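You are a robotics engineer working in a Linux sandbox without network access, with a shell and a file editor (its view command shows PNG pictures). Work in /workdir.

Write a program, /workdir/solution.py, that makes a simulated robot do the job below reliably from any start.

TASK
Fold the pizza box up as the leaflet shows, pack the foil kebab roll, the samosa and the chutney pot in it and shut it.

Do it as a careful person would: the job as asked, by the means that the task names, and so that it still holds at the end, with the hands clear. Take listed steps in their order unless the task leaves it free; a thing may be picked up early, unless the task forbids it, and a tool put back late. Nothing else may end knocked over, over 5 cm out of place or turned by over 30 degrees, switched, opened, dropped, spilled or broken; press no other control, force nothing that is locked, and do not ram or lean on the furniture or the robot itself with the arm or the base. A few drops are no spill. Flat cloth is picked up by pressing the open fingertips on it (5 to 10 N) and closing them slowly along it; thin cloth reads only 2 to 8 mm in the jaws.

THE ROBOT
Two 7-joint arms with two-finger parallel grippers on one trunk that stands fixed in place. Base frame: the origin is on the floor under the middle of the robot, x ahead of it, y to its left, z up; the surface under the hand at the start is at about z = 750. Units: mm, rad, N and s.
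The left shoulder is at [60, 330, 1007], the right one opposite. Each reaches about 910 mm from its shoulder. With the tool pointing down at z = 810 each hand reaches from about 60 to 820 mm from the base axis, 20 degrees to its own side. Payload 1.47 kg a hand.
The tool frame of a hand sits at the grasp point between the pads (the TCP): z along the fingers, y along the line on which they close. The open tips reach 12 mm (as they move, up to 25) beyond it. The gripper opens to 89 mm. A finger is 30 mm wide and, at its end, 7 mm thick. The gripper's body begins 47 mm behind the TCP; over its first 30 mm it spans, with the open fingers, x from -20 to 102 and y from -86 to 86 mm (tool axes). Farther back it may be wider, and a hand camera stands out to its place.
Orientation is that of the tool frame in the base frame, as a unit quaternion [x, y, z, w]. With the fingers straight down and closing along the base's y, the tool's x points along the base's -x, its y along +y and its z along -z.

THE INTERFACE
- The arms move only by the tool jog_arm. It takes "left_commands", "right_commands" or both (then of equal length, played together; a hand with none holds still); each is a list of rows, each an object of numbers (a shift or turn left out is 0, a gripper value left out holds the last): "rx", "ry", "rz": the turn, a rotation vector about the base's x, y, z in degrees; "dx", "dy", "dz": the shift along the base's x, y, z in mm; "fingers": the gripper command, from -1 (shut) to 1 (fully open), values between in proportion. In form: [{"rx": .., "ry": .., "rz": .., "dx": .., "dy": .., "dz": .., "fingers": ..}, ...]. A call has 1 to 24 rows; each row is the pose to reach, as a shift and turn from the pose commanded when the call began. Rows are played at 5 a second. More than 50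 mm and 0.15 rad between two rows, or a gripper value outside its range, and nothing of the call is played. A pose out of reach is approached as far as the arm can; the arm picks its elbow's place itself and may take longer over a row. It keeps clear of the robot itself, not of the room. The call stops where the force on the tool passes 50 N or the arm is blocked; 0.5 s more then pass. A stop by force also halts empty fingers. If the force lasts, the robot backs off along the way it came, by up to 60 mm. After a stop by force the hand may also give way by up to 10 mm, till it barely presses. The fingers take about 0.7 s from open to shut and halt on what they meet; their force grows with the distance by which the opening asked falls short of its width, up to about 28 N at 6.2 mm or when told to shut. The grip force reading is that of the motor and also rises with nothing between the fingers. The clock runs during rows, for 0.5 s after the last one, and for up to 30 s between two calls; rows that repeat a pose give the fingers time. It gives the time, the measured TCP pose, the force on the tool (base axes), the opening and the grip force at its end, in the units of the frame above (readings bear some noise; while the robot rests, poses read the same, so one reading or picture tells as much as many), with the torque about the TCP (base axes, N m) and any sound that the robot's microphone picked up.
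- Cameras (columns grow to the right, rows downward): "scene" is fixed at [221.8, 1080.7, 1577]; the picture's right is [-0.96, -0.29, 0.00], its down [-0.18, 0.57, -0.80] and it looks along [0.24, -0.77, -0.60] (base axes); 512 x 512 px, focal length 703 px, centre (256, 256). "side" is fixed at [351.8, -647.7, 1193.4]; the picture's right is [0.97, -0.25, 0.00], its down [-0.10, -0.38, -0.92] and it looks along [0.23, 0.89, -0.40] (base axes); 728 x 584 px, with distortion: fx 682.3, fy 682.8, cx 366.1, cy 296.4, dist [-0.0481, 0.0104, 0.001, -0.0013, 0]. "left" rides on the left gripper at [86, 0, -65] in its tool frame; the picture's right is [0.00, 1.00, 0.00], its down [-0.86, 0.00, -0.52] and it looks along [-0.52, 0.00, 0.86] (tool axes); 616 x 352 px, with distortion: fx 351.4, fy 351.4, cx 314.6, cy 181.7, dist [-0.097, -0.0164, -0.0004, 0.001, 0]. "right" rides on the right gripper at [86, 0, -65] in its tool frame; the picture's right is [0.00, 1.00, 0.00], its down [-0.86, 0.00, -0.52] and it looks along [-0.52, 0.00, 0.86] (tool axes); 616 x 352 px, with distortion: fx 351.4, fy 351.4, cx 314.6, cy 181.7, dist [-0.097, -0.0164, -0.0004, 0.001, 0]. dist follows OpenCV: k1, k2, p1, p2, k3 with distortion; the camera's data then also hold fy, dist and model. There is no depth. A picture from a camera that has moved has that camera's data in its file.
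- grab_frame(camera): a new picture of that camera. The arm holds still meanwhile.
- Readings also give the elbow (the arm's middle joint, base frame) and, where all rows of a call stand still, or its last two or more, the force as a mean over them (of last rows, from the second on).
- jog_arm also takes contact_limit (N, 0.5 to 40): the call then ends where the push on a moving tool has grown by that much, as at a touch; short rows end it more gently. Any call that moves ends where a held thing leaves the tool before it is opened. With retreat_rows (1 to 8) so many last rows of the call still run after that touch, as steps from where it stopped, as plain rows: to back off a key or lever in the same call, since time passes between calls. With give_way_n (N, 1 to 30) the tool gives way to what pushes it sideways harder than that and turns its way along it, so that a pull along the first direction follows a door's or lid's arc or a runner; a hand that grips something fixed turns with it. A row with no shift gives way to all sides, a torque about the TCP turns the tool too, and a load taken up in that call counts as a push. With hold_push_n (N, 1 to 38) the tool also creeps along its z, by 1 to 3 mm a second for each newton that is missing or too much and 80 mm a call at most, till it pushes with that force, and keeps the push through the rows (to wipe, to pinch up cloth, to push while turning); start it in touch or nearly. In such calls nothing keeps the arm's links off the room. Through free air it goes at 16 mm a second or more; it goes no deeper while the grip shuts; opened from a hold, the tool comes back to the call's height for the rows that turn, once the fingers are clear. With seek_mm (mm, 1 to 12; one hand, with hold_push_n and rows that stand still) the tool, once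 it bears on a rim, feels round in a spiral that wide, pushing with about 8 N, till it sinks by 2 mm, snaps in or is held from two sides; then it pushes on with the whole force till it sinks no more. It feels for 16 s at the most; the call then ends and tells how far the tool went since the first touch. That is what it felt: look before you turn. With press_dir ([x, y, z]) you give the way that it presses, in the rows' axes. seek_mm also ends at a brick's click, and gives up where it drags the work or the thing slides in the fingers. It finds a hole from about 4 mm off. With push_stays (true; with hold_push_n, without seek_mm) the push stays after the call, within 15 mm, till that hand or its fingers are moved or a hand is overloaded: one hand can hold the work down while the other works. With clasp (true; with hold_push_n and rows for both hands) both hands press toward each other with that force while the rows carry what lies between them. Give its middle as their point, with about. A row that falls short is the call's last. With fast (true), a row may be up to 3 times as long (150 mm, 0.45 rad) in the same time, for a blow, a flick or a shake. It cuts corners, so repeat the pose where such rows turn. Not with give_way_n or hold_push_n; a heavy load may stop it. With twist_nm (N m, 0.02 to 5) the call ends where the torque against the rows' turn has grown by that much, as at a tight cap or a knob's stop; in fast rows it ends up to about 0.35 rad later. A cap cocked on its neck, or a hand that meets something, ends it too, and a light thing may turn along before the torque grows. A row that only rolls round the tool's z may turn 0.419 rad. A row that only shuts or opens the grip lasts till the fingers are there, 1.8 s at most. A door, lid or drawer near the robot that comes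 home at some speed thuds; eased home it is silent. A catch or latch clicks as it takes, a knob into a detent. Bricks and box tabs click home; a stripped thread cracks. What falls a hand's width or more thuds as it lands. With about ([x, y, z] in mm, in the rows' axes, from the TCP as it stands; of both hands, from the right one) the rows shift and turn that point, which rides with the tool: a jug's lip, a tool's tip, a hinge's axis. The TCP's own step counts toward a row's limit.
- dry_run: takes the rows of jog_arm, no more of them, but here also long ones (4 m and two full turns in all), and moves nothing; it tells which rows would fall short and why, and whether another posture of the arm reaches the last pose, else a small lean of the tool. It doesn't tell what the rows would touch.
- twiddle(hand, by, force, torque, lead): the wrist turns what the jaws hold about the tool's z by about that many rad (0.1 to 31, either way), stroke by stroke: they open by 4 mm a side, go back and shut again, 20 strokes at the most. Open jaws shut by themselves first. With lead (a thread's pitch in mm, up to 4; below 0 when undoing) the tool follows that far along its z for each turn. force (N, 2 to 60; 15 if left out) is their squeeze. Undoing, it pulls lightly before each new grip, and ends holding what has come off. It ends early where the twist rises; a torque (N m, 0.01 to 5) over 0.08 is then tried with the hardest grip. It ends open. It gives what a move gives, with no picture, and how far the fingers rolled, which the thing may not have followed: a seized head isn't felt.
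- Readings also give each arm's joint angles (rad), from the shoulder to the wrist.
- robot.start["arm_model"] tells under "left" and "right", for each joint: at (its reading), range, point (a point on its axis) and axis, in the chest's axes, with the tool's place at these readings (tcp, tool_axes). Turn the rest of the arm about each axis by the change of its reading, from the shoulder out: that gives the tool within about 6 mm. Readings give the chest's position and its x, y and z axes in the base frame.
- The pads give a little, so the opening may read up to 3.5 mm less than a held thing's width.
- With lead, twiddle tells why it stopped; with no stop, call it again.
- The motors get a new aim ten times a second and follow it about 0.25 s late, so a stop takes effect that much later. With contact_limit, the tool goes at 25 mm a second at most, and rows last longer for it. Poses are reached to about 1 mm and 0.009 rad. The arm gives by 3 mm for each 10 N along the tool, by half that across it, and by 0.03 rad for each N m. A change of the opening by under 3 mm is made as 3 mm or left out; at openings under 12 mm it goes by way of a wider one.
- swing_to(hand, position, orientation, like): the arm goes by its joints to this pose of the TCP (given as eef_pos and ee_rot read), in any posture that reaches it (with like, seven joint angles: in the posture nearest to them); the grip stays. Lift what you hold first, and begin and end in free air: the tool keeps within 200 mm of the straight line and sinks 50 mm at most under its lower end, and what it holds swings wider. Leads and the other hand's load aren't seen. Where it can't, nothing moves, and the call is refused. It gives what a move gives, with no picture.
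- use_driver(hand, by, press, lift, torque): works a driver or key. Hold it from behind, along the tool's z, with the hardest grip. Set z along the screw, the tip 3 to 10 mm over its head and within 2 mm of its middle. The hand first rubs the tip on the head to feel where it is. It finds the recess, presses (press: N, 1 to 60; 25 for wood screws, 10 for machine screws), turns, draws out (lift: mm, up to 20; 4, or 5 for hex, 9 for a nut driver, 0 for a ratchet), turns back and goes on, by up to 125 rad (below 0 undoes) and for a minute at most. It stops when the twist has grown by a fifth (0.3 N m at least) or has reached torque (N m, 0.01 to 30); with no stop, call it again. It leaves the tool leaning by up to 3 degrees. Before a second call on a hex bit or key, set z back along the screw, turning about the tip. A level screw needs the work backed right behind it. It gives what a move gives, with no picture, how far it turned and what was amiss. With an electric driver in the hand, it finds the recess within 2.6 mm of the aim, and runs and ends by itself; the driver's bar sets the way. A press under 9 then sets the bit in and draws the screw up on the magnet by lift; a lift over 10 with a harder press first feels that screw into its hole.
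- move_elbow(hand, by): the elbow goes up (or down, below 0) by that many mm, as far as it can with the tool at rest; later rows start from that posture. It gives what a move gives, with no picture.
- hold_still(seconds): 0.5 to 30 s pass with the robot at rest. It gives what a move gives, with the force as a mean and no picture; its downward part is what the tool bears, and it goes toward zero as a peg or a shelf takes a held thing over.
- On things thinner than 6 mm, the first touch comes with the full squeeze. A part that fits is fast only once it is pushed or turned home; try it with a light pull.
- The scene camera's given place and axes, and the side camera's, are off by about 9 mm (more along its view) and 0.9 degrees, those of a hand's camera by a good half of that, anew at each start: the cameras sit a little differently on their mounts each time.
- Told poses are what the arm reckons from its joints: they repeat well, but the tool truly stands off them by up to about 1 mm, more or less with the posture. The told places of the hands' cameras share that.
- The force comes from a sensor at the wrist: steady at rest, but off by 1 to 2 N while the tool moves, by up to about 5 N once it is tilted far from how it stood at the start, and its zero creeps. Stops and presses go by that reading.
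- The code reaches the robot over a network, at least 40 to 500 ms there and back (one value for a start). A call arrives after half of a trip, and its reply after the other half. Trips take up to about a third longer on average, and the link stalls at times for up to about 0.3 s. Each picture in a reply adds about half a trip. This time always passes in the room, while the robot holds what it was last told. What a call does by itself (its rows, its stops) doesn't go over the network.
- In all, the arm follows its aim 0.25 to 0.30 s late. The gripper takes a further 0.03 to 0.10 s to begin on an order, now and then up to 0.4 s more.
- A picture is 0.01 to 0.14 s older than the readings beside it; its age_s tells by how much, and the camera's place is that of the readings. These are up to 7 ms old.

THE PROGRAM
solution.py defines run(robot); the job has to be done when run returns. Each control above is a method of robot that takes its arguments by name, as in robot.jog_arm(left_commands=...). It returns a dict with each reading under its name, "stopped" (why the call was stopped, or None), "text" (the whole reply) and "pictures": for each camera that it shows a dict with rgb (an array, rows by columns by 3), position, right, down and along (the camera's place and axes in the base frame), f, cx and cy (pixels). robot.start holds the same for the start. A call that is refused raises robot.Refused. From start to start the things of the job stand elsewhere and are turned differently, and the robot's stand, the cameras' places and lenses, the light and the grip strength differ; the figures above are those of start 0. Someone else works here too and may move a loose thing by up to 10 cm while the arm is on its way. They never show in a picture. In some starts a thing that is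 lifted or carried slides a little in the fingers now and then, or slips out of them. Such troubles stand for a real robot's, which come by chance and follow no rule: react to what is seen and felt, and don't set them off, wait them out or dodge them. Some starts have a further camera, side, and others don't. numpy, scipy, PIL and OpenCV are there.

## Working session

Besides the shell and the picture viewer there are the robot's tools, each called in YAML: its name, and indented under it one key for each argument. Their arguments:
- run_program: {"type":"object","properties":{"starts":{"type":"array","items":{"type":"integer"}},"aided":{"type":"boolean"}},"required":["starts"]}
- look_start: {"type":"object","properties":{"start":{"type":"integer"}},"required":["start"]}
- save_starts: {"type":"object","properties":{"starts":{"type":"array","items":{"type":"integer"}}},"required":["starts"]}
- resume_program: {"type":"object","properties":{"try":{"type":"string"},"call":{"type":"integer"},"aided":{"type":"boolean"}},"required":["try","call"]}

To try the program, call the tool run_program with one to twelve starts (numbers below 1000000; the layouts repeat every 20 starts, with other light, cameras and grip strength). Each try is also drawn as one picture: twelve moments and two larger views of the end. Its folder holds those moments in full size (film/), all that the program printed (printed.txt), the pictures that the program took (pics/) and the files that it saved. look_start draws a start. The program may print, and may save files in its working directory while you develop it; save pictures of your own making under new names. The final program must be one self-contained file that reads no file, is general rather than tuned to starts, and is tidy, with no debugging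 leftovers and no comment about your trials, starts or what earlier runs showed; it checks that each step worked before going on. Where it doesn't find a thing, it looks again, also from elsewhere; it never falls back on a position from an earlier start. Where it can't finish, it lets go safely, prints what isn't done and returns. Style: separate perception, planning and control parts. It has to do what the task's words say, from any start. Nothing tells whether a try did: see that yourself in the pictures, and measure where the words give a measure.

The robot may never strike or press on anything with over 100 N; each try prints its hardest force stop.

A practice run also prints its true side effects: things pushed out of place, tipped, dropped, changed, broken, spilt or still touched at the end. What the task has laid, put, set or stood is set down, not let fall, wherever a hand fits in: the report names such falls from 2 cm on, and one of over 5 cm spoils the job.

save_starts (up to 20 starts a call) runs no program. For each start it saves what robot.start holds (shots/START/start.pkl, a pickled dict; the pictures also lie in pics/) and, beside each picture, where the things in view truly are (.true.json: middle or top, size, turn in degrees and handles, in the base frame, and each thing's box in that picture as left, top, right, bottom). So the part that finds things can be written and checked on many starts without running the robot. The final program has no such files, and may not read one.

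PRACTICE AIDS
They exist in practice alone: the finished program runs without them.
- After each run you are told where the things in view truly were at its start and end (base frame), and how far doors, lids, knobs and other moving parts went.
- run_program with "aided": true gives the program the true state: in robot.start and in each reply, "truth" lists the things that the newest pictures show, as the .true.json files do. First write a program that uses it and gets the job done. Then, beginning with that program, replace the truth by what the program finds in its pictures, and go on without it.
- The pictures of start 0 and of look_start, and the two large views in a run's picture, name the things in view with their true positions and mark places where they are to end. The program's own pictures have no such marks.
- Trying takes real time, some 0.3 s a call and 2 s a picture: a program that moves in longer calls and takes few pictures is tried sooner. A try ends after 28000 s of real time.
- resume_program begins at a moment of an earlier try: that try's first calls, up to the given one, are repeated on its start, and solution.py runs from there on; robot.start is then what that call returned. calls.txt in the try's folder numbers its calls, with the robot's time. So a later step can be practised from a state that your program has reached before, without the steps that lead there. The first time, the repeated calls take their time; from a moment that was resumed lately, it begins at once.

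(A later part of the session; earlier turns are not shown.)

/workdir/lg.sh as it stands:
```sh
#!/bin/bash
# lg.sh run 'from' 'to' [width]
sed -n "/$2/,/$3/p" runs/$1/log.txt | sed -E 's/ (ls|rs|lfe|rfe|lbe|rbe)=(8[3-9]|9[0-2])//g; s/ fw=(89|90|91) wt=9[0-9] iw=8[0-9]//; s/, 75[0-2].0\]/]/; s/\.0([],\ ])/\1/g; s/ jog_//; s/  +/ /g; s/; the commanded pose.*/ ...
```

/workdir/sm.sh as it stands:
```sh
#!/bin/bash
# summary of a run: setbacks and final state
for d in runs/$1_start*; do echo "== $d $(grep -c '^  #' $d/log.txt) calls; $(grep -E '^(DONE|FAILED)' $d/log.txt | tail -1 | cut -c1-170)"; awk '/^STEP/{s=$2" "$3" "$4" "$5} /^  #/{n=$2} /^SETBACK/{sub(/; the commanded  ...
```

```bash
cd /workdir && cat src/60_job.py; cat dev_tail.py build.py
```

```text
# ======================================================================================
# The job
# ======================================================================================

class Job:
    """The leaflet's steps, the packing and the shutting. A step that fails is tried anew."""

    TRIES = 4

    def __init__(self, robot):
        self.rig = Rig(robot)
        self.watch = Watch(self.rig)

    @property
    def box(self):
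        return self.watch.box

    @property
    def planner(self):
        return Planner(self.rig.arms, self.watch.table)

    def steps(self):
        return [("find the blank and the foods", self.watch.survey),
                ("fold the left side up", partial(self.fold_flap, SIDES[0], None)),
                ("fold the right side up", partial(self.fold_flap, SIDES[1], "tray")),
                *((f"fold the {end} ears in", partial(self.fold_ears, end)) for end in END_PINS),
                ("stand the front wall up and roll it over", self.roll_front),
                *((f"fold the lid's {fold.name} up", partial(self.fold_flap, fold, "lid")) for fold in LID_FLAPS),
                ("raise the lid", self.raise_lid),
                *((f"pack the {kind.name}", partial(self.pack, KINDS[:i + 1])) for i, kind in enumerate(KINDS)),
                ("shut the lid", self.shut_lid)]

    def carry_out(self):
        steps = self.steps()
        while steps and self.attempt(*steps[0]):
            steps.pop(0)
        self.withdraw()
        print("Not done: " + "; ".join(title for title, _ in steps) if steps else "The box is packed and shut.")

    def attempt(self, title, step):
        for count in range(self.TRIES):
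            try:
                if count and self.watch.table:
                    self.withdraw()
                    self.watch.find_again()
                step()
                return True
            except Setback as setback:
                print(f"Setback in the step '{title}': {setback}")
        return False

    def withdraw(self):
        """Let go of whatever is held or pressed, and take both hands clear."""
        self.rig.laden = False
        for hand in HANDS:
            for action in (self.rig.unpin, self.rig.let_go, partial(self.rig.rise, height=self.rig.CLEAR)):
                with suppress(Setback):
                    action(hand)
        for hand in (*HANDS, "left"):
            with suppress(Setback):
                self.rig.park(hand)

    def take_by_wall(self, side, goal=None):
        """Grip a side wall, which sets it upright; at wish, slide the box by it to a goal."""
        rig, low, high = self.rig, wall_spot(side), wall_spot(side, HOVER)
        rig.bring({low.hand: high.pose(self.box)})
        self.watch.follow(self.watch.views(low.hand))
        rig.set_gap(low.hand, 36)
        rig.lower(low.hand, low.pose(self.box))
        rig.grip_card(low.hand)
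        if goal:
            rig.move(low.hand, *map(low.pose, self.planner.route(self.box, goal)), step=15)
            self.watch.box = replace(goal, folds=self.box.folds)
        self.watch.box = self.box.folded({f"{side} side": 90})
        rig.set_gap(low.hand, 30)
        rig.move(low.hand, high.pose(self.box))
        rig.set_gap(low.hand, 0)
        self.watch.follow(self.watch.views(low.hand))

    def settle_box(self, stage):
        """Slide the box to where the stage can be worked."""
        for _ in range(3):
            goal = self.planner.place(self.box, stage_spots(stage))
            if goal is self.box:
                return
            self.take_by_wall("left", goal)
            if self.box.apart(goal) < 12:
                return
        raise Setback("the box would not go to its place")

    def pin_down(self, pin, force, lookout, brace=(0, 0, 0)):
        """Pin the card with one hand, and take a look at it with the other."""
        rig = self.rig
        rig.bring({spot.hand: spot.at_height(HOVER).pose(self.box) for spot in (lookout, pin)})
        if self.watch.follow(self.watch.views(lookout.hand)) > 40:
            raise Setback("the box has been moved")
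        rig.lower(pin.hand, pin.at_height(CARD + 3).pose(self.box))
        rig.pin(pin.hand, force, self.box.axes @ brace)
        if self.watch.follow(self.watch.views(lookout.hand)) > 15:
            raise Setback("the box has been moved")

    def fold_flap(self, fold, stage):
        if self.box.fold(fold.name) > fold.rest - 14:
            return
        if stage:
            self.settle_box(stage)
        length = fold.panel.length
        lookout = fold.spot(length + 6, HOVER)
        self.pin_down(fold.pin, 37, lookout, fold.brace * fold.panel.outward)
        finger = Finger(self.rig, self.box, fold.spot(0))
        finger.lower((length + 6, 0, 6))
        ears = [name for name, panel in PANELS.items() if panel.parent == fold.name]
        self.watch.expect({fold.name: self.box.fold(fold.name)})
        if self.box.fold(fold.name) < 12:
            crease = finger.prise(length, length, (11, 22, 33))
        else:
            crease = np.zeros(3)
            finger.go((length + 6, 0, 1.5), (length - 4, 0, 1.5), step=4)
        finger.push_over(crease, length, fold.over)
        self.watch.expect({fold.name: fold.rest, **dict.fromkeys(ears, -35)})
        self.rig.shift(finger.hand, 40 * UP)
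        self.rig.move(finger.hand, lookout.pose(self.box))
        self.rig.unpin(fold.pin.hand)
        self.watch.follow(self.watch.views(finger.hand), doubt=[fold.name, *ears])
        if self.box.fold(fold.name) < fold.rest - 14:
            raise Setback(f"the {fold.name} did not stay up")

    def fold_ears(self, end):
        rig, pin = self.rig, END_PINS[end]
        sides = [side for side in ("right", "left") if self.box.fold(f"{side} {end} ear") < 70]
        if not sides:
            return
        self.settle_box("tray")
        lookouts = [ear_spot(side, end, 0).at_height(HOVER) for side in sides]
        self.pin_down(pin, 16, lookouts[0])
        for side, lookout in zip(sides, lookouts):
            name, hand = f"{side} {end} ear", lookout.hand
            if lookout is not lookouts[0]:
                rig.move(hand, lookout.pose(self.box))
                self.watch.follow(self.watch.views(hand))

            def poses(*angles, clear=0):
                return [ear_spot(side, end, angle, clear).pose(self.box) for angle in angles]

            first = min(self.box.fold(name), 0) - 18
            rig.lower(hand, *poses(first, clear=8))
            rig.move(hand, *poses(*np.linspace(first, 158, 15)), step=14)
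            jammed = norm(rig.force(hand)) > 9
            rig.wait(2.5)
            rig.move(hand, *poses(140, 120, 105), step=8)
            rig.move(hand, *poses(90, 72), step=3)
            rig.rise(hand, TABLE + 110)
            rig.move(hand, lookout.pose(self.box))
            self.watch.expect({name: 86})
            moved = self.watch.follow(self.watch.views(hand), doubt=[name])
            if jammed or moved > 14 or self.box.fold(name) < 70:
                self.watch.expect({name: 0})
                raise Setback(f"the {name} did not go in")
        rig.unpin(pin.hand)

    def roll_front(self):
        rig = self.rig
        self.settle_box("tray")
        for side in HANDS:
            self.take_by_wall(side)
        self.pin_down(FRONT.pin, 35, FRONT.spot(FRONT_LENGTH + 6), FRONT.brace * FRONT.panel.outward)
        finger = Finger(rig, self.box, FRONT.spot(0))
        finger.lower((FRONT_LENGTH + 6, 0, 6))
        self.watch.expect({name: self.box.fold(name) for name in ("front wall", "wall top", "inner wall")})
        crease = finger.prise(FRONT_LENGTH, 57.5, (10, 20, 30, 37, 43))
        finger.stand_front_up(crease)
        x, y, _ = self.box.at(-Y * (crease[0] + 0.8))
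        roller = WallRoller(rig, replace(self.box, x=x, y=y), finger.zero)
        roller.roll()
        roller.latch()
        height = roller.press_home()
        rig.move(finger.hand, FRONT.spot(40, HOVER).pose(self.box))
        rig.unpin(FRONT.pin.hand)
        tray = {name: 90 for name in PANELS if name.endswith(("side", "ear", "front wall", "wall top", "inner wall"))}
        self.watch.expect({name: 90 for name in tray if "wall" in name})
        self.watch.follow(self.watch.views(finger.hand), doubt=["front wall", "wall top"])
        if self.box.fold("front wall") < 80 or not 50 < height < 60:
            raise Setback("the inner wall's tabs did not take")
        self.watch.lock({**tray, "left back ear": 86, "right back ear": 86})

    def raise_lid(self):
        """Break the back wall's crease in by swinging the lid up by a wing."""
        rig, hand = self.rig, wing_spot(0).hand
        if self.box.fold("back wall") > 15:
            return
        self.settle_box("lid")
        self.pin_down(LID_PIN, 20, wing_spot(0, 16, 55))

        def poses(*angles, out=0, off=0):
            return [wing_spot(angle, out, off).pose(self.box) for angle in angles]

        rig.move(hand, *poses(0, out=16, off=55), gap=55)
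        rig.move(hand, *poses(0, out=16), step=15, contact_limit=7)
        rig.move(hand, *poses(0), step=4, gap=20)
        rig.grip_card(hand)
        self.watch.expect({"back wall": 26, "lid": -1})
        rig.move(hand, *poses(*np.linspace(4, 76, 17)), step=14)
        rig.wait(2.5)
        rig.move(hand, *poses(*range(70, 29, -5)), step=12)
        rig.set_gap(hand, 14)
        rig.move(hand, *poses(30, out=16), step=4, gap=55)
        rig.move(hand, *poses(30, out=16, off=55), step=15)
        rig.unpin(LID_PIN.hand)
        rig.rise(hand, TABLE + 280, gap=0)
        self.watch.follow(self.watch.views(hand), doubt=["back wall"])
        if self.box.fold("back wall") < 15:
            raise Setback("the lid did not stay up")

    def pack(self, kinds):
        """Put those of the foods into the box that are not in it yet, and see that they all lie there."""
        watch = self.watch
        for kind in kinds:
            if kind.name not in watch.foods:
                raise Setback(f"the {kind.name} was not found")
            if not watch.foods[kind.name].lies_in(self.box):
                if len(kinds) == 1:
                    self.settle_box("shut")
                self.transfer(kind)
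        lookout = Spot("left", (0, 15, HOVER), -90)
        self.rig.bring({lookout.hand: lookout.pose(self.box)})
        views = watch.views(lookout.hand)
        watch.follow(views)
        for kind in kinds:
            food = watch.spot_food(kind, views, self.box.origin, 75)
            if food is None or not food.lies_in(self.box):
                raise Setback(f"the {kind.name} does not lie in the box")

    def transfer(self, kind):
        """Carry a food into the box; if anything is in the way, put it back."""
        take, put = self.close_in(kind)
        way, height = self.planner.carriage(take, put, self.box)
        handler = FoodHandler(self.rig, take.hand, kind)
        try:
            handler.pick(take)
            handler.carry_along(way, height)
            if self.watch.follow(self.watch.views(OTHER[take.hand])) > 12:
                raise Setback("the box has been moved")
            handler.set_down(put)
        except Setback:
            if self.rig.laden:
                self.rig.rise(take.hand, put.pose(kind.grip, height)[0][2])
                handler.carry_along([take], height)
                handler.set_down(take)
            raise

    def close_in(self, kind):
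        """Bring an open hand over a food, looking from afar and then from near, and plan its transfer."""
        rig, watch = self.rig, self.watch
        others = [food for food in watch.foods.values() if food.kind is not kind]
        gap = kind.width + 20
        take, put = self.planner.transfer(watch.foods[kind.name], self.box, others)
        low = False
        for _ in range(8):
            if low:
                rig.move(take.hand, take.pose(gap, back=55), gap=gap)
            else:
                rig.bring({take.hand: take.pose(gap, lift=FOOD_HOVER - 55, back=55)})
            food = watch.spot_food(kind, watch.views(take.hand), take.point, 25 if low else 125)
            if food is None and not low:
                break
            if food is None:
                low = False
                continue
            before = take
            take, put = self.planner.transfer(food, self.box, others, like=take)
            steady = take.hand == before.hand and norm(turn_between(take.axes, before.axes)) < 0.3
            if low and steady and norm(take.point - before.point) < 8:
                return take, put
            low = steady and norm(take.point - before.point) < 40
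        raise Setback(f"the {kind.name} was lost from sight")

    def shut_lid(self):
        rig = self.rig
        if self.box.fold("lid") < 60:
            self.settle_box("shut")
            self.swing_lid_over()
        lookout = Spot("left", (0, -45, HOVER + 40), 0)
        rig.bring({lookout.hand: lookout.pose(self.box)})
        self.watch.follow(self.watch.views(lookout.hand), doubt=["lid"])
        if self.box.fold("lid") < 60:
            raise Setback("the lid sprang open")
        finger = Finger(rig, self.box, lookout.at_height(0))
        finger.go((0, 0, 130))
        finger.zero = rig.force(finger.hand)
        for height in (110, 95, 85, 75, 68, 62, 58, 55, 53, 51):
            finger.go((0, 0, height), step=6)
            if finger.force[2] > 10:
                break
        rig.wait(2.5)
        finger.go((0, 0, 65), step=3)
        rig.move(finger.hand, Spot("left", (110, 0, HOVER), 0).pose(self.box))
        self.watch.expect({"lid": 90})
        self.watch.follow(self.watch.views(finger.hand), doubt=["lid"])
        if self.box.fold("lid") < 86:
            raise Setback("the lid does not stay shut")

    def swing_lid_over(self):
        """Clasp the wings upright between two fingers and carry the lid over until they are inside."""
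        rig, watch = self.rig, self.watch

        def paths(*places):
            return {hand: [clasp_spot(hand, *place).pose(self.box) for place in places] for hand in HANDS}

        def beside(half_width, lift=0.0):
            return self.box.fold("back wall"), self.box.fold("lid"), 140, half_width, lift

        # The right hand comes in from the front, under the left arm.
        rig.bring({"left": clasp_spot("left", *beside(128, 70)).pose(self.box),
                   "right": clasp_spot("right", *CLASP_END, 128, 100).pose(self.box)})
        rig.move_both(paths(beside(128, 70)))
        if watch.follow(watch.views(*HANDS)) > 40:
            raise Setback("the box has been moved")
        rig.move_both(paths(beside(128, 60), beside(128)), 15, contact_limit=7)
        zero = {hand: rig.force(hand) for hand in HANDS}
        rig.move_both(paths(beside(100)), 8)
        rig.move_both(paths(beside(85.5)), 4)
        watch.lock({"left wing": 90, "right wing": 90, "flap": 100})
        for stretch in SHUTTING:
            if any((rig.force(hand) - zero[hand]) @ self.box.axes[:, 0] * SIDE[hand] < 1 for hand in HANDS):
                raise Setback("a wing slipped from the fingers")
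            rig.move_both(paths(*stretch), 10)
            watch.expect({"back wall": min(stretch[-1][0] - 5, 88), "lid": stretch[-1][1]})
            watch.follow(watch.views(*HANDS))
        rig.move_both(paths((*CLASP_END, 96)), 3)
        rig.move_both(paths((*CLASP_END, 105, 40)))


def run(robot):
    Job(robot).carry_out()


# ---- development tail: logging against the truth ----
import pickle, time, traceback, zlib, base64
np.set_printoptions(precision=1, suppress=True, linewidth=200)
DEV = dict(calls=0, truth={}, shots=[], step='', log=open('log.txt', 'w'))
SHORT = {'left side': 'ls', 'right side': 'rs', 'left front ear': 'lfe', 'right front ear': 'rfe', 'left back ear': 'lbe', 'right back ear': 'rbe',
         'front wall': 'fw', 'wall top': 'wt', 'inner wall': 'iw', 'back wall': 'bw', 'lid': 'l', 'flap': 'lf', 'left wing': 'llw', 'right wing': 'rlw'}
def tname(n): return 'pizza box ' + {'flap': 'lid flap', 'left wing': 'left lid wing', 'right wing': 'right lid wing'}.get(n, n)
def log(*a): print(*a, file=DEV['log'], flush=True)
def tfolds(): return {n: DEV['truth'][tname(n)].get('now') for n in SHORT if tname(n) in DEV['truth']}
def tstate():
    b = DEV['truth'].get('pizza box', {})
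    return f"[{b.get('centre')} {b.get('yaw')} " + ' '.join(f"{SHORT[n]}={v:.0f}" for n, v in tfolds().items() if v is not None and abs(v) > .5) + ']'
_call = Rig.call
def call(self, control, **a):
    DEV['calls'] += 1
    try: r = _call(self, control, **a)
    except Setback as e:
        log('  #', DEV['calls'], 'REFUSED', str(e)[:200]); raise
    t = r.get('truth')
    if t: DEV['truth'].update({x['name']: x for x in (t['things'] if isinstance(t, dict) else t)})
    if control != 'grab_frame':
        hs = [h for h in HANDS if h + '_commands' in a or a.get('hand') == h]
        held = [f"({h[0]} F{vec(*r[h+'_ft_force'])})" for h in self.pressing if h not in hs]
        extra = [l for l in r['text'].split('\n') if not l.startswith(('left_', 'right_', 'chest', 't:', 'left joints', 'right joints', 'stops so far'))]
        log('  #', DEV['calls'], round(r['t'], 1), control[:4], *[f"{h[0]} {vec(*r[h+'_eef_pos'])} F{vec(*r[h+'_ft_force'])} g{r[h+'_finger_gap']}/{r[h+'_gripper_force']}" for h in hs], *held, tstate(), *[e[:150] for e in extra])
    return r
Rig.call = call
_shot = Watch.shot
def shot(self, hand, picture=None):
    s = _shot(self, hand, picture); pic = {**s[1], 'rgb': cv2.imencode('.webp', s[1]['rgb'], [cv2.IMWRITE_WEBP_QUALITY, 101])[1]}
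    DEV['shots'].append(dict(n=DEV['calls'], step=DEV['step'], shot=(s[0], pic, *s[2:]), box=(self.box.x, self.box.y, self.box.yaw, dict(self.box.folds)), loose=list(self.loose), truth=dict(DEV['truth'])))
    return s
Watch.shot = shot
_fit = fit_box
def fit_box(views, box, *a, **k):
    b, q = _fit(views, box, *a, **k); t = DEV['truth'].get('pizza box'); tf = tfolds()
    err = f"err {b.x-t['centre'][0]:.1f} {b.y-t['centre'][1]:.1f} {b.yaw-t['yaw']:.1f}" if t else f'{b.x:.1f} {b.y:.1f} {b.yaw:.1f}'
    log(f"FIT {len(DEV['shots'])-1} q={q:.2f} {err}", *[f"{SHORT[n]}={b.fold(n):.0f}/{tf.get(n)}" for n in (a[0] if a else ())])
    return b, q
_food = find_food
def find_food(kind, views, *a):
    f = _food(kind, views, *a); t = DEV['truth'].get(kind.name)
    log(f"FOOD {len(DEV['shots'])-1} {kind.name} s={f.score:.2f} {f.centre[:2]} {f.yaw:.0f}", t and (t['centre'], t['yaw'], t['tilt']))
    if t and OPT.get('true_food'):
        yaw = t['yaw'] + 90 * (kind.name == 'samosa')
        return Food(kind, vec(*t['centre'][:2], TABLE) - (kind.name == 'samosa') * 6.3 * turn(UP, yaw)[:, 1], yaw)
    return f
def state(job):
    w = job.watch; t = w.table
    return dict(cams={h: (c.white, c.offset) for h, c in w.cameras.items()}, box=(w.box.x, w.box.y, w.box.yaw, w.box.folds), loose=w.loose,
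                foods={n: (f.centre, f.yaw) for n, f in w.foods.items()}, aim=job.rig.aim,
                table=t and (t.edge, np.uint8(t.to_clutter == 0), np.uint8(t.to_things == 0)), arm=DEV['arm'], calls=DEV['calls'])
def restore(job, s):
    w = job.watch; K = {k.name: k for k in KINDS}
    w.cameras = {h: Camera(*c) for h, c in s['cams'].items()}; w.box = Box(*s['box']); w.loose = s['loose']
    w.foods = {n: Food(K[n], *f) for n, f in s['foods'].items()}; job.rig.aim = s['aim']
    t = w.table = Table.__new__(Table); t.chart = Chart((150, -600), (950, 800), 2.5); t.edge = s['table'][0]; DEV['calls'] = s['calls']
    t.to_clutter, t.to_things = (np.float32(ndimage.distance_transform_edt(m == 0) * 2.5) for m in s['table'][1:])
_attempt = Job.attempt
def attempt(self, title, step):
    DEV['step'] = title; DEV.setdefault('states', {})[title] = pickle.dumps(state(self))
    log('STEP', title, 'call', DEV['calls'], 'cpu', round(time.process_time()))
    def logged():
        try: step()
        except Setback as e:
            log('SETBACK', e, 'line', [f.lineno for f in traceback.extract_tb(e.__traceback__)], [f.name for f in traceback.extract_tb(e.__traceback__)]); raise
    ok = _attempt(self, title, logged); log('DONE' if ok else 'FAILED', title, tstate()); return ok
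Job.attempt = attempt
def run(robot):
    s = OPT.get('state') and pickle.loads(zlib.decompress(base64.b64decode(OPT['state'])))
    if s: robot.start.update(s['arm'])
    DEV['arm'] = {k: robot.start[k] for k in ('arm_model', 'chest position')}
    job = Job(robot); Job.TRIES = OPT.get('tries', Job.TRIES); steps = job.steps()
    if s: restore(job, s)
    job.steps = lambda: [steps[i] for i in OPT.get('steps', range(len(steps)))]
    if OPT.get('nosettle'): job.settle_box = lambda stage: None
    try: (experiment if OPT.get('exp') else Job.carry_out)(job)
    finally: pickle.dump(dict(shots=DEV['shots'], states=DEV.get('states'), cams=state(job)['cams']), open('dev.pkl', 'wb'))
"""build.py final | build.py [key=value ...]  (steps=range(..), tries=, true_food=1, resume=RUN:stepindex)"""
import glob,sys,pickle,zlib,base64
src=''.join(open(f).read() for f in sorted(glob.glob('/workdir/src/*.py')))
if sys.argv[1:]!=['final']:
    opt={}
    for a in sys.argv[1:]:
        k,v=a.split('=',1)
        if k=='resume':
            r,i=v.split(':'); st=pickle.load(open(glob.glob(f'/workdir/runs/{r}*/dev.pkl')[0],'rb'))['states']
            t=[k for k in st if i in k][0]; opt['state']=base64.b64encode(zlib.compress(st[t])).decode(); print(t,'call',pickle.loads(st[t])['calls'])
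        else:
            opt[k]=eval(v); opt[k]=list(opt[k]) if isinstance(opt[k],range) else opt[k]
    src+=f'\nOPT = {opt!r}\n'+open('/workdir/dev_tail.py').read()
    if opt.get('exp'): src+=open(f"/workdir/{opt['exp']}.py").read()
compile(src,'solution.py','exec'); open('/workdir/solution.py','w').write(src); print(src.count('\n'),'lines')
```

```bash
cd /workdir && ./sm.sh 063; ./lg.sh 063_start2 'STEP fold the left' 'SETBACK' 190 | head -50
```

```text
== runs/063_start10 522 calls; DONE shut the lid [[532.0, 105.0, 751.0] 22.0 ls=90 rs=90 lfe=90 rfe=90 lbe=90 rbe=90 fw=90 wt=93 iw=86 bw=90 l=91 lf=99 llw=88 rlw=88]
   #442 pack the foil kebab: the box has been moved  [pack, transfer]
== runs/063_start11 87 calls; FAILED fold the left side up [[461.0, 213.0, 751.0] 14.0 ls=102]
   #34 fold the left side: stopped in row 2 (left hand): the force on the tool passed its limit at 50 N[1921, 1634, 1339, 1294, 1103, 1100, 1077] [fold_flap, prise, go]
   #76 fold the left side: the right hand fell short of its aim  [fold_flap, push_over, go]
   #108 fold the left side: the right hand fell short of its aim  [fold_flap, push_over, go]
== runs/063_start12 479 calls; DONE shut the lid [[468.0, 10.0, 751.0] 9.0 ls=90 rs=90 lfe=90 rfe=90 lbe=90 rbe=90 fw=90 wt=93 iw=86 bw=90 l=92 lf=98 llw=88 rlw=88]
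== runs/063_start2 84 calls; FAILED fold the left side up [[500.0, -18.0, 751.0] 2.0 ls=1]
   #34 fold the left side: the finger slipped off the flaps end  [fold_flap, prise]
   #69 fold the left side: the finger slipped off the flaps end  [fold_flap, prise]
   #105 fold the left side: the finger slipped off the flaps end  [fold_flap, prise]
== runs/063_start3 509 calls; DONE shut the lid [[421.0, -40.0, 751.0] 10.0 ls=90 rs=90 lfe=90 rfe=90 lbe=90 rbe=90 fw=90 wt=93 iw=86 bw=90 l=91 lf=96 llw=88 rlw=88]
   #33 fold the left side: stopped in row 2 (left hand): the force on the tool passed its limit at 50 N[1921, 1634, 1339, 1294, 1103, 1100, 1077] [fold_flap, prise, go]
== runs/063_start4 590 calls; DONE shut the lid [[416.0, -44.0, 751.0] 9.0 ls=90 rs=90 lfe=90 rfe=90 lbe=90 rbe=90 fw=90 wt=94 iw=86 bw=90 l=91 lf=99 llw=88 rlw=88]
   #32 fold the left side: stopped in row 3 (left hand): the force on the tool passed its limit at 50 N[1921, 1634, 1339, 1294, 1103, 1100, 1077] [fold_flap, prise, go]
   #66 fold the left side: stopped in row 2 (left hand): the force on the tool passed its limit at 50 N[1921, 1634, 1339, 1294, 1103, 1100, 1077] [fold_flap, prise, go]
   #489 pack the foil kebab: stopped in row 9 (left hand): the force on the tool changed by as much as was asked[1921, 1742, 1758, 1482, 1103, 1100, 1077] [pack, transfer, pick]
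   #554 pack the samosa call: the samosa is not in the fingers  [pack, transfer, carry_along, carry, tighten]
   #577 pack the samosa call: stopped in row 10 (left hand): the force on the tool changed by as much as was asked[1921, 1742, 1758, 1482, 1103, 1100, 1077] [pack, transfer, pick]
== runs/063_start6 517 calls; DONE shut the lid [[469.0, 6.0, 751.0] 10.0 ls=90 rs=90 lfe=90 rfe=90 lbe=90 rbe=90 fw=90 wt=94 iw=86 bw=90 l=92 lf=99 llw=88 rlw=88]
   #466 pack the samosa call: the samosa is not in the fingers  [pack, transfer, carry_along, carry, tighten]
== runs/063_start7 496 calls; DONE shut the lid [[471.0, 17.0, 751.0] 14.0 ls=90 rs=90 lfe=90 rfe=90 lbe=90 rbe=90 fw=90 wt=93 iw=86 bw=90 l=91 lf=99 llw=88 rlw=88]
   #425 pack the foil kebab: stopped in row 8 (right hand): the force on the tool changed by as much as was asked[1921, 1742, 1758, 1482, 1103, 1100, 1077] [pack, transfer, pick]
== runs/063_start8 483 calls; DONE shut the lid [[471.0, 14.0, 751.0] 13.0 ls=90 rs=90 lfe=90 rfe=90 lbe=90 rbe=90 fw=90 wt=94 iw=86 bw=90 l=91 lf=98 llw=88 rlw=88]
== runs/063_start9 44 calls; FAILED fold the left side up [[558.0, 44.0, 751.0] 32.0 lfe=1 fw=1]
   #32 fold the left side: stopped in row 3 (left hand): the force on the tool passed its limit at 50 N[1921, 1634, 1341, 1294, 1103, 1100, 1077] [fold_flap, prise, go]
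   #51 fold the left side: the right hand cannot reach [421. -49. 944.]  [fold_flap, pin_down, bring, swing]
   #66 fold the left side: the right hand cannot reach [421. -49. 944.]  [fold_flap, pin_down, bring, swing]
STEP fold the left side up call 15 cpu 4
 # 16 34.4 swin l [ 330.3 330. 1080.1] F[0.2 0.2 0.1] g0.0/19.1 [[496, -21] 1 ]
 # 17 36.4 swin r [ 329.9 -270. 1079.4] F[-0.1 0.1 0.5] g0.0/22.5 [[496, -21] 1 ]
 # 18 41.5 swin r [330.3 -30.5 943.7] F[0. 0.1 0.3] g0.0/22.3 [[496, -21] 1 ]
 # 19 44 swin l [515.5 -19.7 948.2] F[ 0. -0.2 0.2] g0.0/19.6 [[496, -21] 1 ]
FIT 8 q=0.87 err 0.6 -0.1 0.5
 # 21 46 l [516.8 -18.5 874.5] F[-0.3 0. 0.3] g0.0/19.2 [[496, -21] 1 ]
 # 22 50.4 l [516.7 -18.8 784.3] F[-0.2 -0.2 0.2] g0.0/19.5 [[496, -21] 1 ]
 # 23 53.2 l [512.6 -16.5 780.5] F[ 7.8 -5.5 30.5] g0.0/22.2 [[496, -21] 1 ]
FIT 9 q=0.92 err 0.6 -0.2 0.4
 # 25 55.4 r [330.7 -30.1 869.8] F[0.2 0.2 0.4] g0.0/23 (l F[ 7.8 -5.3 30.2]) [[496, -21] 1 ]
 # 26 59.8 r [331.2 -30.2 780.1] F[0. 0.2 0.2] g0.0/22.9 (l F[ 7.5 -5.2 30.8]) [[496, -21] 1 ]
 # 27 61.4 r [330.9 -29.9 774. ] F[0.1 0.2 0.3] g0.0/22.8 (l F[ 7.7 -5.4 30.4]) [[496, -21] 1 ]
 # 28 62.4 r [330.9 -30. 772.1] F[0. 0. 0.4] g0.0/22.7 (l F[ 7.3 -5.1 31.1]) [[496, -21] 1 ]
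 # 29 64.3 r [334.8 -30.1 772.6] F[-9.2 -1. 4.7] g0.0/22.5 (l F[ 7.8 -5.2 30.4]) [[496, -21] 1 ]
 # 30 65.5 r [335. -30.1 772.7] F[-14.4 0.2 3.3] g0.0/22.6 (l F[ 7.8 -5.2 30.4]) [[496, -21] 1 ]
 # 31 66.7 r [335.3 -30.2 772.8] F[-16.8 3. -4.1] g0.0/22.6 (l F[ 7.7 -5.3 30.3]) [[496, -21] 1 ]
 # 32 68.2 r [335.7 -30.2 772.9] F[-25.4 -2.4 1.7] g0.0/23 (l F[ 7.9 -4.4 30.2]) [[496, -21] 1 ]
 # 33 69.5 r [341.6 -30.3 784.3] F[-14.8 -1. 0.4] g0.0/22.1 (l F[ 8.7 -3. 30.5]) [[499, -20] 2 ls=8]
 # 34 70.9 r [357.6 -29.2 795.9] F[0.2 0.2 0.4] g0.0/23.1 (l F[ 7.6 -2.5 31.6]) [[499, -20] 2 ]
SETBACK the finger slipped off the flap's end line [1921, 1634, 1343] ['logged', 'fold_flap', 'prise']
```

```bash
cd /workdir && ./lg.sh 063_start9 'STEP fold the left' 'FAILED' 190 | head -60; ./lg.sh 063_start11 'STEP fold the left' 'FAILED' 200 | grep -B7 SETBACK
```

```text
STEP fold the left side up call 15 cpu 4
 # 16 35.8 swin l [ 329.9 330. 1079.6] F[0.1 0. 0.2] g0.0/19.2 [[553, 40] 32 ]
 # 17 37.9 swin r [ 329.7 -270.2 1079.4] F[0.3 0.3 0.2] g0.0/22.5 [[553, 40] 32 ]
 # 18 43.6 swin r [414.3 -52.1 943.9] F[-0.1 0.3 -0.2] g0.0/23.2 [[553, 40] 32 ]
 # 19 46.4 swin l [569.1 50.1 948.1] F[ 0.4 -0.2 0.6] g0.0/19.2 [[553, 40] 32 ]
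FIT 8 q=1.00 err -0.5 -0.7 -0.4
 # 21 48.5 l [568.9 51.4 875. ] F[ 0. -0.2 0.2] g0.0/19.3 [[553, 40] 32 ]
 # 22 53 l [569.3 52. 784.4] F[ 0.1 -0.1 0.5] g0.0/19.7 [[553, 40] 32 ]
 # 23 55.9 l [565.7 52.3 780.9] F[ 9.4 -0.6 30.3] g0.0/22.6 [[553, 40] 32 ]
FIT 9 q=1.00 err -0.5 -0.6 -0.4
 # 25 58 r [414. -51.8 870.3] F[ 0. -0.1 -0.1] g0.0/22.8 (l F[ 9.2 -0.7 30.6]) [[553, 40] 32 ]
 # 26 62.5 r [414.5 -51.6 780.4] F[0.1 0. 0.2] g0.0/22.6 (l F[ 9.1 -0.7 30.3]) [[552, 40] 32 ]
 # 27 64.2 r [414.8 -51.3 774.8] F[0.8 0.1 2.8] g0.0/23 (l F[ 8.9 -0.6 30.4]) [[552, 40] 32 ]
 # 28 66.3 r [419.8 -47.8 774.6] F[-5.4 -3.2 3. ] g0.0/22.1 (l F[ 9. -0.5 30.3]) [[552, 40] 32 ]
 # 29 67.6 r [420.1 -47.6 774.8] F[-12. -7.1 4.5] g0.0/22.1 (l F[ 9.3 -0.4 30.2]) [[552, 40] 32 ]
 # 30 69 r [420.3 -47.3 776.2] F[-15. -8.4 0.3] g0.0/21.9 (l F[ 9.3 -0.6 29.8]) [[552, 40] 32 ls=1]
 # 31 70.3 r [420.6 -47.2 775.2] F[-18.6 -11.9 1. ] g0.0/21.5 (l F[ 9.5 -0.3 30. ]) [[553, 40] 32 ]
 # 32 71.8 r [421.5 -45.8 779.2] F[0.5 0.4 0.8] g0.0/22.5 (l F[-0.6 0.7 2.2]) [[557, 45] 32 lfe=1 fw=1] stopped in row 3 (left hand): the force on the tool passed its limit at 50 N (the read
SETBACK stopped in row 3 (left hand): the force on the tool passed its limit at 50 N (the readings are from after the stop)
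 # 33 73.4 l [565.9 53.7 938.2] F[ 0.3 -0.1 0.1] g0.0/19.5 [[558, 44] 32 lfe=1 fw=1]
 # 34 75.5 r [421.8 -46.7 941. ] F[ 0.3 -0.1 0.1] g0.0/23.1 [[558, 44] 32 lfe=1 fw=1]
 # 35 78.1 swin l [ 330.1 330. 1080. ] F[ 0.1 -0.3 -0.1] g0.0/19.5 [[558, 44] 32 lfe=1 fw=1]
 # 36 84 swin r [ 330.1 -269.5 1079.4] F[0.3 0.1 0.1] g0.0/22.3 [[558, 44] 32 lfe=1 fw=1]
 # 37 85.2 l [ 330.2 330. 1079.9] F[0.1 0.1 0. ] g0.0/19.6 r [ 330.1 -269.7 1079.4] F[0.3 0. 0.1] g0.0/22.3 [[558, 44] 32 lfe=1 fw=1]
 # 38 88 swin l [ 310.1 230. 1120.5] F[0. 0. 0.] g0.0/19.6 [[558, 44] 32 lfe=1 fw=1]
 # 39 90.8 swin r [ 310.3 -189.6 1120.2] F[0.4 0.1 0.3] g0.0/22.5 [[558, 44] 32 lfe=1 fw=1]
 # 42 95.3 swin l [ 640.2 199.3 1089.4] F[ 0. 0.2 -0.4] g0.0/19.6 [[558, 44] 32 lfe=1 fw=1]
 # 43 98.8 swin r [ 640.2 -110.1 1090.5] F[-0.1 0.6 0.6] g0.0/22.6 [[558, 44] 32 lfe=1 fw=1]
 # 46 102.4 swin l [ 519.7 330.4 1089.6] F[ 0.1 0. -0.1] g0.0/19.5 [[558, 44] 32 lfe=1 fw=1]
 # 47 104.8 swin r [ 520. -230.6 1089.9] F[ 0.7 0.1 -0.2] g0.0/22.2 [[558, 44] 32 lfe=1 fw=1]
FIT 15 q=1.00 err 0.3 -0.3 0.3 ls=0/0.0
FIT 15 q=1.00 err 0.3 -0.3 0.3 ls=0/0.0
FOOD 15 foil kebab roll s=0.50 [766.5 19. ] 105 ([770, 19, 764], -73, 0)
FOOD 15 samosa s=0.83 [774. 126.5] 22 ([772, 133, 764], 25, 0)
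FOOD 15 chutney pot s=0.57 [ 761.5 -176. ] 0 ([761, -175, 764], -90, 0)
 # 50 110 swin l [ 330.1 330.3 1079.6] F[ 0.3 -0.1 0.1] g0.0/19.4 [[558, 44] 32 lfe=1 fw=1]
 # 51 112 swin r [ 330.2 -269.9 1080. ] F[0.2 0.1 0.3] g0.0/22.9 [[558, 44] 32 lfe=1 fw=1]
SETBACK the right hand cannot reach [421. -49. 944.] line [1921, 1628, 1613, 1158, 1136] ['logged', 'fold_flap', 'pin_down', 'bring', 'swing']
 # 52 113.1 l [ 330.2 330.1 1079.9] F[0.1 0. 0. ] g0.0/19.2 r [ 330.3 -269.9 1080.1] F[0.2 0.1 0.3] g0.0/22.2 [[558, 44] 32 lfe=1 fw=1]
 # 53 115.9 swin l [ 310. 230.5 1120.4] F[0.1 0. 0. ] g0.0/19.5 [[558, 44] 32 lfe=1 fw=1]
 # 54 118.7 swin r [ 309.8 -189.7 1120.1] F[ 0.2 -0.2 0.4] g0.0/22.9 [[558, 44] 32 lfe=1 fw=1]
 # 57 123.3 swin l [ 640.2 199.4 1089.6] F[-0.2 0.3 0. ] g0.0/19.3 [[558, 44] 32 lfe=1 fw=1]
 # 58 126.8 swin r [ 640.1 -110. 1089.9] F[-0.3 0.5 0.3] g0.0/22.5 [[558, 44] 32 lfe=1 fw=1]
 # 61 130.2 swin l [ 519.7 330.1 1089.7] F[0.2 0. 0.1] g0.0/19 [[558, 44] 32 lfe=1 fw=1]
 # 62 132.8 swin r [ 519.8 -229.9 1090. ] F[ 0. 0.2 -0.1] g0.0/22.6 [[558, 44] 32 lfe=1 fw=1]
FIT 21 q=0.99 err 0.2 -0.2 0.3 ls=0/0.0
FIT 21 q=0.99 err 0.2 -0.2 0.3 ls=0/0.0
FOOD 21 foil kebab roll s=0.49 [766.5 19. ] 105 ([770, 19, 764], -73, 0)
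FOOD 21 samosa s=0.83 [774. 126.5] 30 ([772, 133, 764], 25, 0)
FOOD 21 chutney pot s=0.55 [ 761.5 -176. ] 0 ([761, -175, 764], -90, 0)
 # 65 137.8 swin l [ 330. 329.9 1079.7] F[ 0.2 -0.1 0.1] g0.0/19.3 [[558, 44] 32 lfe=1 fw=1]
 # 66 139.9 swin r [ 329.6 -270.2 1080.1] F[0.1 0.3 0.5] g0.0/23.1 [[558, 44] 32 lfe=1 fw=1]
SETBACK the right hand cannot reach [421. -49. 944.] line [1921, 1628, 1613, 1158, 1136] ['logged', 'fold_flap', 'pin_down', 'bring', 'swing']
FAILED fold the left side up [[558, 44] 32 lfe=1 fw=1]
 # 28 64.5 r [258.2 160.7 774.4] F[ 0.3 -0.6 4.2] g0.0/23 (l F[ 6.2 -5.2 31.8]) [[419, 198] 11 ]
 # 29 66.5 r [263.9 162.3 774.4] F[-4.5 -2.4 4.5] g0.0/22.6 (l F[ 6.3 -5.1 31.3]) [[419, 198] 11 ]
 # 30 68.2 r [264.1 162.4 774.5] F[-11.3 -2.7 2.9] g0.0/21.6 (l F[ 6.5 -5.1 31.2]) [[419, 198] 11 ]
 # 31 69.4 r [264.3 162.4 774.6] F[-15.2 -4.9 3.4] g0.0/22.1 (l F[ 6.8 -5. 31. ]) [[419, 198] 11 ]
 # 32 70.7 r [264.8 162.4 777. ] F[-17.6 -4.3 -0.4] g0.0/21.9 (l F[ 6.9 -4.7 31. ]) [[419, 198] 11 ls=3]
 # 33 72 r [266.5 163.1 776.8] F[-18.8 -4.6 0.6] g0.0/22.4 (l F[ 7.5 -3.5 30.3]) [[421, 199] 12 ls=2]
 # 34 73.5 r [268. 162.7 775.4] F[0.2 0.3 0.3] g0.0/22 (l F[-0.6 1.3 2.8]) [[426, 201] 12 ls=1] stopped in row 2 (left hand): the force on the tool passed its limit at 50 N (the readings are from afte
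SETBACK stopped in row 2 (left hand): the force on the tool passed its limit at 50 N (the readings are from after the stop)
--
 # 70 145.1 r [276.8 163.7 783.5] F[-20.2 -5.1 -0.2] g0.0/21.6 (l F[ 9.2 -1.8 30.8]) [[429, 203] 13 ls=10 rbe=1]
 # 71 146.8 r [281.6 164.4 798.3] F[-20.2 -7.3 4.7] g0.0/22.1 (l F[ 9.3 -1.6 30.7]) [[430, 203] 13 ls=27 rbe=1]
 # 72 148 r [285.9 165.5 806.2] F[-19.6 -6.7 9. ] g0.0/21.7 (l F[ 9.6 -1.6 30.3]) [[430, 203] 13 ls=37 rbe=1]
 # 73 149.7 r [279.2 163.5 793.9] F[-8.8 1.9 1.7] g0.0/22.3 (l F[ 8.8 -1.7 31.5]) [[430, 203] 13 ls=22 rbe=1]
 # 74 152.3 r [275.3 162.6 776.1] F[-0.3 -0.7 0. ] g0.0/22.2 (l F[ 8.1 -1.5 32.4]) [[430, 203] 13 ls=15 rbe=1]
 # 75 155.2 r [294.9 167.3 809.3] F[-7. -4.4 2.7] g0.0/21.7 (l F[ 8.6 -1.4 31.6]) [[430, 203] 13 ls=53 rbe=1]
 # 76 157.2 r [328.5 175.4 820.1] F[-4.3 -0.1 -1.7] g0.0/22.2 (l F[ 8.6 -1.7 31.8]) [[430, 203] 13 ls=94 rbe=1] right hand out of reach, approached as far as the arm can: row 6 (row 6: the arm would m
SETBACK the right hand fell short of its aim line [1921, 1638, 1363, 1294, 1103, 1100, 1068] ['logged', 'fold_flap', 'push_over', 'go', 'move', 'move_both', 'play']
--
 # 102 212.5 l [476.4 220.8 780.2] F[ 7.1 -3.1 31.2] g0.0/21.6 [[461, 212] 14 ls=48]
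FIT 25 q=0.96 err 0.7 1.5 -0.3 ls=48/47.8
 # 104 215.4 r [302. 169.3 870.2] F[-0.1 -0.1 0. ] g0.0/22.9 (l F[ 6.9 -3. 31. ]) [[461, 213] 14 ls=48]
 # 105 220.6 r [301.9 169.6 780.1] F[-0.2 -0.4 0.3] g0.0/22.3 (l F[ 7. -3.1 30.7]) [[461, 213] 14 ls=48]
 # 106 222.5 r [311.6 171.6 775.1] F[-0.3 -0.5 0.1] g0.0/22.3 (l F[ 6.8 -3. 31. ]) [[461, 213] 14 ls=48]
 # 107 225.4 r [335.2 177.5 808.5] F[-1.7 -0.8 0.2] g0.0/22.4 (l F[ 6.7 -2.9 30.9]) [[461, 213] 14 ls=64]
 # 108 227.4 r [366.3 185.5 819.4] F[-4.3 -1.6 -1.1] g0.0/21.7 (l F[ 6.7 -3. 30.9]) [[461, 213] 14 ls=102] right hand out of reach, approached as far as the arm can: row 6 (row 6: the arm would meet t
SETBACK the right hand fell short of its aim line [1921, 1638, 1363, 1294, 1103, 1100, 1068] ['logged', 'fold_flap', 'push_over', 'go', 'move', 'move_both', 'play']
```

```bash
cd /workdir && cat dev_load.py; cat t9.py; cat plan20.py | head -30; ls runs | tr '\n' ' ' | tail -c 900; cat src/35_table.py | sed -n 1,60p
```

```text
import glob,pickle,numpy as np
np.set_printoptions(precision=2,suppress=True,linewidth=170)
for f in sorted(glob.glob('/workdir/src/*.py')): exec(compile(open(f).read(),f,'exec'))
START=pickle.load(open('/workdir/shots/0/start.pkl','rb'))
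ARMS={h:Arm(h,START) for h in HANDS}
import cv2
def overlay(v,box,scale=1):
    im=np.clip(np.exp(v.light)[...,None]*np.dstack([np.exp(-v.colour[...,0]/2-v.colour[...,1]/6),np.exp(v.colour[...,1]/3),np.exp(v.colour[...,0]/2-v.colour[...,1]/6)])*1.25,0,255)
    im=(im*(0.6+0.4*v.seen[...,None])).astype(np.uint8); im[...,0]=np.where(v.seen<.5,np.minimum(255,im[...,0].astype(int)+60),im[...,0])
    im=cv2.resize(im,None,fx=scale,fy=scale,interpolation=cv2.INTER_CUBIC)
    if box is not None:
        e=v.edges(box,3); fr=box.frames(); m=e.misses(v,fr)
        A,S=(np.array(p)[e.panel] for p in zip(*fr.values())); px=v.project(np.einsum('nij,nj->ni',A,e.flat)+S)
        for p,f,d in zip(px,e.found,m): cv2.circle(im,tuple(np.int32(((p+.5)*scale-.5)*8)),8,(0,200,0) if f and abs(d)<1.5 else (0,0,255),-1,cv2.LINE_AA,3)
    return im
def grid(ims,cols,path):
    h,w=max(i.shape[0] for i in ims),max(i.shape[1] for i in ims)
    ims=[cv2.copyMakeBorder(i if i.ndim==3 else cv2.cvtColor(i,cv2.COLOR_GRAY2BGR),0,h-i.shape[0],0,w-i.shape[1],0) for i in ims]; ims+= [ims[0]*0]*(-len(ims)%cols)
    cv2.imwrite(path,np.vstack([np.hstack(ims[k:k+cols]) for k in range(0,len(ims),cols)]))
def survey_views(i,run='052'):
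    L=pickle.load(open(f'/workdir/runs/{run}_start{i}/log.pkl','rb'))
    cams={h:Camera(white_of([s['pic'] for s in L if s['hand']==h])) for h in HANDS}
    return cams,[View(s['pic'],cams[s['hand']],s['reading'][s['hand']+'_finger_gap'],ARMS[OTHER[s['hand']]].spheres(vec(*s['reading'][OTHER[s['hand']]+'_joint angles']))) for s in L]
def true_box(T):
    """least squares pose from the truth's panel middles"""
    t=T['pizza box']; b=Box(*t['centre'][:2],t['yaw'])
    return b
def load(run):
    D=pickle.load(open(glob.glob(f'/workdir/runs/{run}/dev.pkl')[0],'rb'))
    for s in D['shots']: s['shot'][1]['rgb']=cv2.imdecode(s['shot'][1]['rgb'],1)
    cams={h:Camera(*c) for h,c in D['cams'].items()}
    return D['shots'],cams
def mkview(s,cams): h,p,g,a=s['shot']; return View(p,cams[h],g,a)
from dev_load import *
def pairs(stage):
    if stage=='tray':
        return [*((SIDES[1].pin,s) for s in SIDES[1].spots()[1:]),*((END_PINS[end],ear_spot(side,end,a,8)) for end in END_PINS for side in HANDS for a in (-60,0,60,158)),(FRONT.pin,FRONT.spot(FRONT_LENGTH+6)),(FRONT.pin,Spot('right',(0,-90,40),0))]
    if stage=='lid':
        return [*((f.pin,s) for f in LID_FLAPS for s in f.spots()[1:]),(LID_PIN,wing_spot(0)),(LID_PIN,wing_spot(76))]
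    return [tuple(clasp_spot(h,*p) for h in HANDS) for p in ((26,0,128,70),(26,0,86),(89,20,86),(89,79,105))]
def gap(box,pair):
    sp=[]
    for s in pair:
        q=ARMS[s.hand].posture(*s.pose(box))
        if q is None: return -999
        sp.append(ARMS[s.hand].spheres(q))
    a,b=sp
    return round((np.linalg.norm(a[:,None,:3]-b[:,:3],axis=2)-a[:,None,3]-b[:,3]).min())
import re
for st in (0,1,5,14):
    L=open(f'runs/059_start{st}/log.txt').read()
    for stage,key in (('tray','DONE fold the front ears'),('lid','DONE raise'),('shut','pack the foil kebab roll [')):
        l=[x for x in L.split('\n') if key in x][0]; m=re.search(r'\[\[([-\d.]+), ([-\d.]+), [\d.]+\] ([-\d.]+)',l); box=Box(*map(float,m.groups()))
        print(st,stage,box.x,box.y,box.yaw,[gap(box,p) for p in pairs(stage)])
print([gap(Box(454,39,-1),p) for p in pairs('shut')])
import json,glob,numpy as np,cv2
half=[(0,-207.5),(33,-207.5),(33,-210.5),(69,-210.5),(69,-207.5),(88,-207.5),(90,-156.5),(93,-150),(93,-96.5),(95,-96),(95,-152),(133,-152),(143,-132),(144.5,-93),(144.5,93),(143,132),(133,152),(95,152),(95,96),(93,96.5),(93,149),(88,150),(88,155),(110,165),(126,183),(133.5,205),(133.5,310),(88,327),(82,332),(70,378),(0,378)]
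out=np.array(half+[(-x,y) for x,y in half[::-1]],float)
def things(i):
    T={}
    for f in glob.glob(f'shots/{i}/pics/*.true.json'):
        for t in json.load(open(f))['things']: T[t['name']]=t
    return T
if __name__=='__main__':
  ims=[]
  for i in range(20):
    T=things(i); b=T['pizza box']; c=np.array(b['centre'][:2]); a=np.radians(b['yaw'])
    ref=T.get('peach saucer'); sh=np.array(ref['centre'][:2])-[595,-195] if ref else None
    if sh is None:
        ref=T['toothpick holder']; sh=np.array(ref['centre'][:2])-[429,-161]
    s=.4; im=np.full((260,400,3),255,np.uint8)
    P=lambda p:np.int32(np.round(np.stack([(620-(np.array(p)[...,1]-sh[1]))*s,(880-(np.array(p)[...,0]-sh[0]))*s],-1)))
    Rm=np.array([[np.cos(a),-np.sin(a)],[np.sin(a),np.cos(a)]])
    cv2.fillPoly(im,[P(out@Rm.T+c)],(120,170,200))
    cv2.line(im,P(np.array([350,-500])+sh),P(np.array([350,700])+sh),(0,0,0))
    for n,t in T.items():
        if 'size' in t and 'centre' in t and not n.startswith('pizza'):
            w,l,_=t['size']
            if t['tilt']>45: w=t['size'][2]
            box=cv2.boxPoints((tuple(t['centre'][:2]),(w,l),t['yaw']))
            col=(0,0,255) if n in('samosa','chutney pot','foil kebab roll') else (100,100,100)
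            if abs(w-l)<1 : cv2.circle(im,P(t['centre'][:2]),int(w/2*s),col)
            else: cv2.polylines(im,[P(box)],True,col)
    cv2.putText(im,f"{i} sh{sh} c{c} y{b['yaw']}",(2,12),0,.4,(0,0,0)); cv2.rectangle(im,(0,0),(399,259),(0,0,0)); ims.append(im)
    print(i,sh,c-sh,b['yaw'],[(n[:3],(np.array(T[n]['centre'][:2])-sh).tolist()) for n in('foil kebab roll','samosa','chutney pot') if n in T], sorted(n for n in T if not n.startswith('pizza')) if i<3 else '')
_start0 014_start0 015_start0 016_start0 017_start0 018_start0 019_start0 020_start0 021_start0 022_start0 023_start0 024_start0 025_start0 026_start0 027_start0 028_start0 029_start0 030_start0 031_start0 032_start0 033_start0 034_start0 035_start0 036_start0 037_start0 038_start0 039_start0 040_start0 041_start0 042_start0 043_start0 044_start0 045_start0 046_start0 047_start0 048_start0 049_start0 050_start0 051_start0 052_start1 052_start11 052_start14 052_start18 052_start2 052_start5 052_start7 052_start9 053_start0 053_start1 053_start14 053_start18 053_start5 053_start8 054_start0 054_start1 054_start14 054_start5 055_start0 056_start0 057_start0 057_start1 057_start14 058_start0 058_start14 059_start0 059_start1 059_start14 059_start5 060_start0 061_start0 062_start0 063_start10 063_start11 063_start12 063_start2 063_start3 063_start4 063_start6 063_start7 063_start8 063_start9 
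def median_of(layers):
    """The median over charts of several views, in which NaN stands for unseen."""
    return np.ma.median(np.ma.masked_invalid(layers), axis=0).filled(0)


def ramp(values, low, high):
    return np.clip((values - low) / (high - low), 0, 1)


def detail(image, fine, coarse):
    return cv2.GaussianBlur(image, (0, 0), fine) - cv2.GaussianBlur(image, (0, 0), coarse)


class Table:
    """Where the table ends toward the robot, and where things stand on it."""

    def __init__(self, views, box, foods):
        self.chart = chart = Chart((150, -600), (950, 800), 2.5)
        clear = [view.seen * (cv2.dilate(view.silhouette(box), np.ones((13, 13))) == 0) for view in views]
        unseen = np.where([chart.of(view, mask) > 0.99 for view, mask in zip(views, clear)], 0, np.nan)

        def layers(images):
            return np.array([chart.of(view, np.float32(image)) for view, image in zip(views, images)]) + unseen

        warm, green = (median_of(layers([view.colour[..., k] for view in views])) for k in (0, 1))
        tint = cv2.GaussianBlur(np.hypot(warm, green), (0, 0), 1)
        self.edge = self.near_edge(np.where(np.isnan(unseen).all(0), 0, np.where(tint < 0.05, 1, -1)))
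        # What stands up from the table lies elsewhere on its plane in each view; its veins do not.
        patterns = layers([detail(view.light, 1, 4) for view in views])
        parallax = cv2.GaussianBlur(median_of(np.abs(patterns - median_of(patterns))), (0, 0), 2.5)
        taken = ((tint > 0.22) | (parallax > 0.016)) & (chart.xy[..., 0] > self.edge + 20)
        taken = ndimage.binary_opening(taken, iterations=2)
        for food in foods:
            taken &= np.linalg.norm(chart.xy[..., None, :] - food.spine()[:, :2], axis=-1).min(-1) > 55
        self.to_clutter = np.float32(ndimage.distance_transform_edt(~taken) * chart.cell)
        for food in foods:
            taken |= inside(food.outline(), chart.xy)
        self.to_things = np.float32(ndimage.distance_transform_edt(~taken) * chart.cell)

    def near_edge(self, bare):
        """The x at which bare table sets in."""
        share = bare.sum(1) / np.maximum(np.abs(bare).sum(1), 40)
        rise = ndimage.correlate1d(share, np.r_[-np.ones(10), np.ones(10)], mode="nearest")
        return float(self.chart.xy[rise[:len(rise) // 2].argmax(), 0, 0])


def foil_look(chart, view, height):
    """Foil is grey and crinkled: unlike at an edge, its shade changes in every direction."""
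    def blur(image, width):
        return cv2.GaussianBlur(image, (0, 0), width / chart.cell)

    clear = blur(chart.of(view, view.seen, height), 2) > 0.98
    x, y = np.gradient(blur(chart.of(view, view.light, height), 1.2), chart.cell) * clear
    xx, xy, yy = blur(x * x, 4), blur(x * y, 4), blur(y * y, 4)
    least, most = (np.sqrt(np.maximum((xx + yy) / 2 + sign * np.hypot((xx - yy) / 2, xy), 1e-9)) for sign in (-1, 1))
    tint = np.linalg.norm(blur(chart.of(view, view.colour, height), 2), axis=2)
    return ramp(least, 0.004, 0.016) * ramp(least / most, 0.2, 0.4) * ramp(tint, 0.26, 0.16)
```

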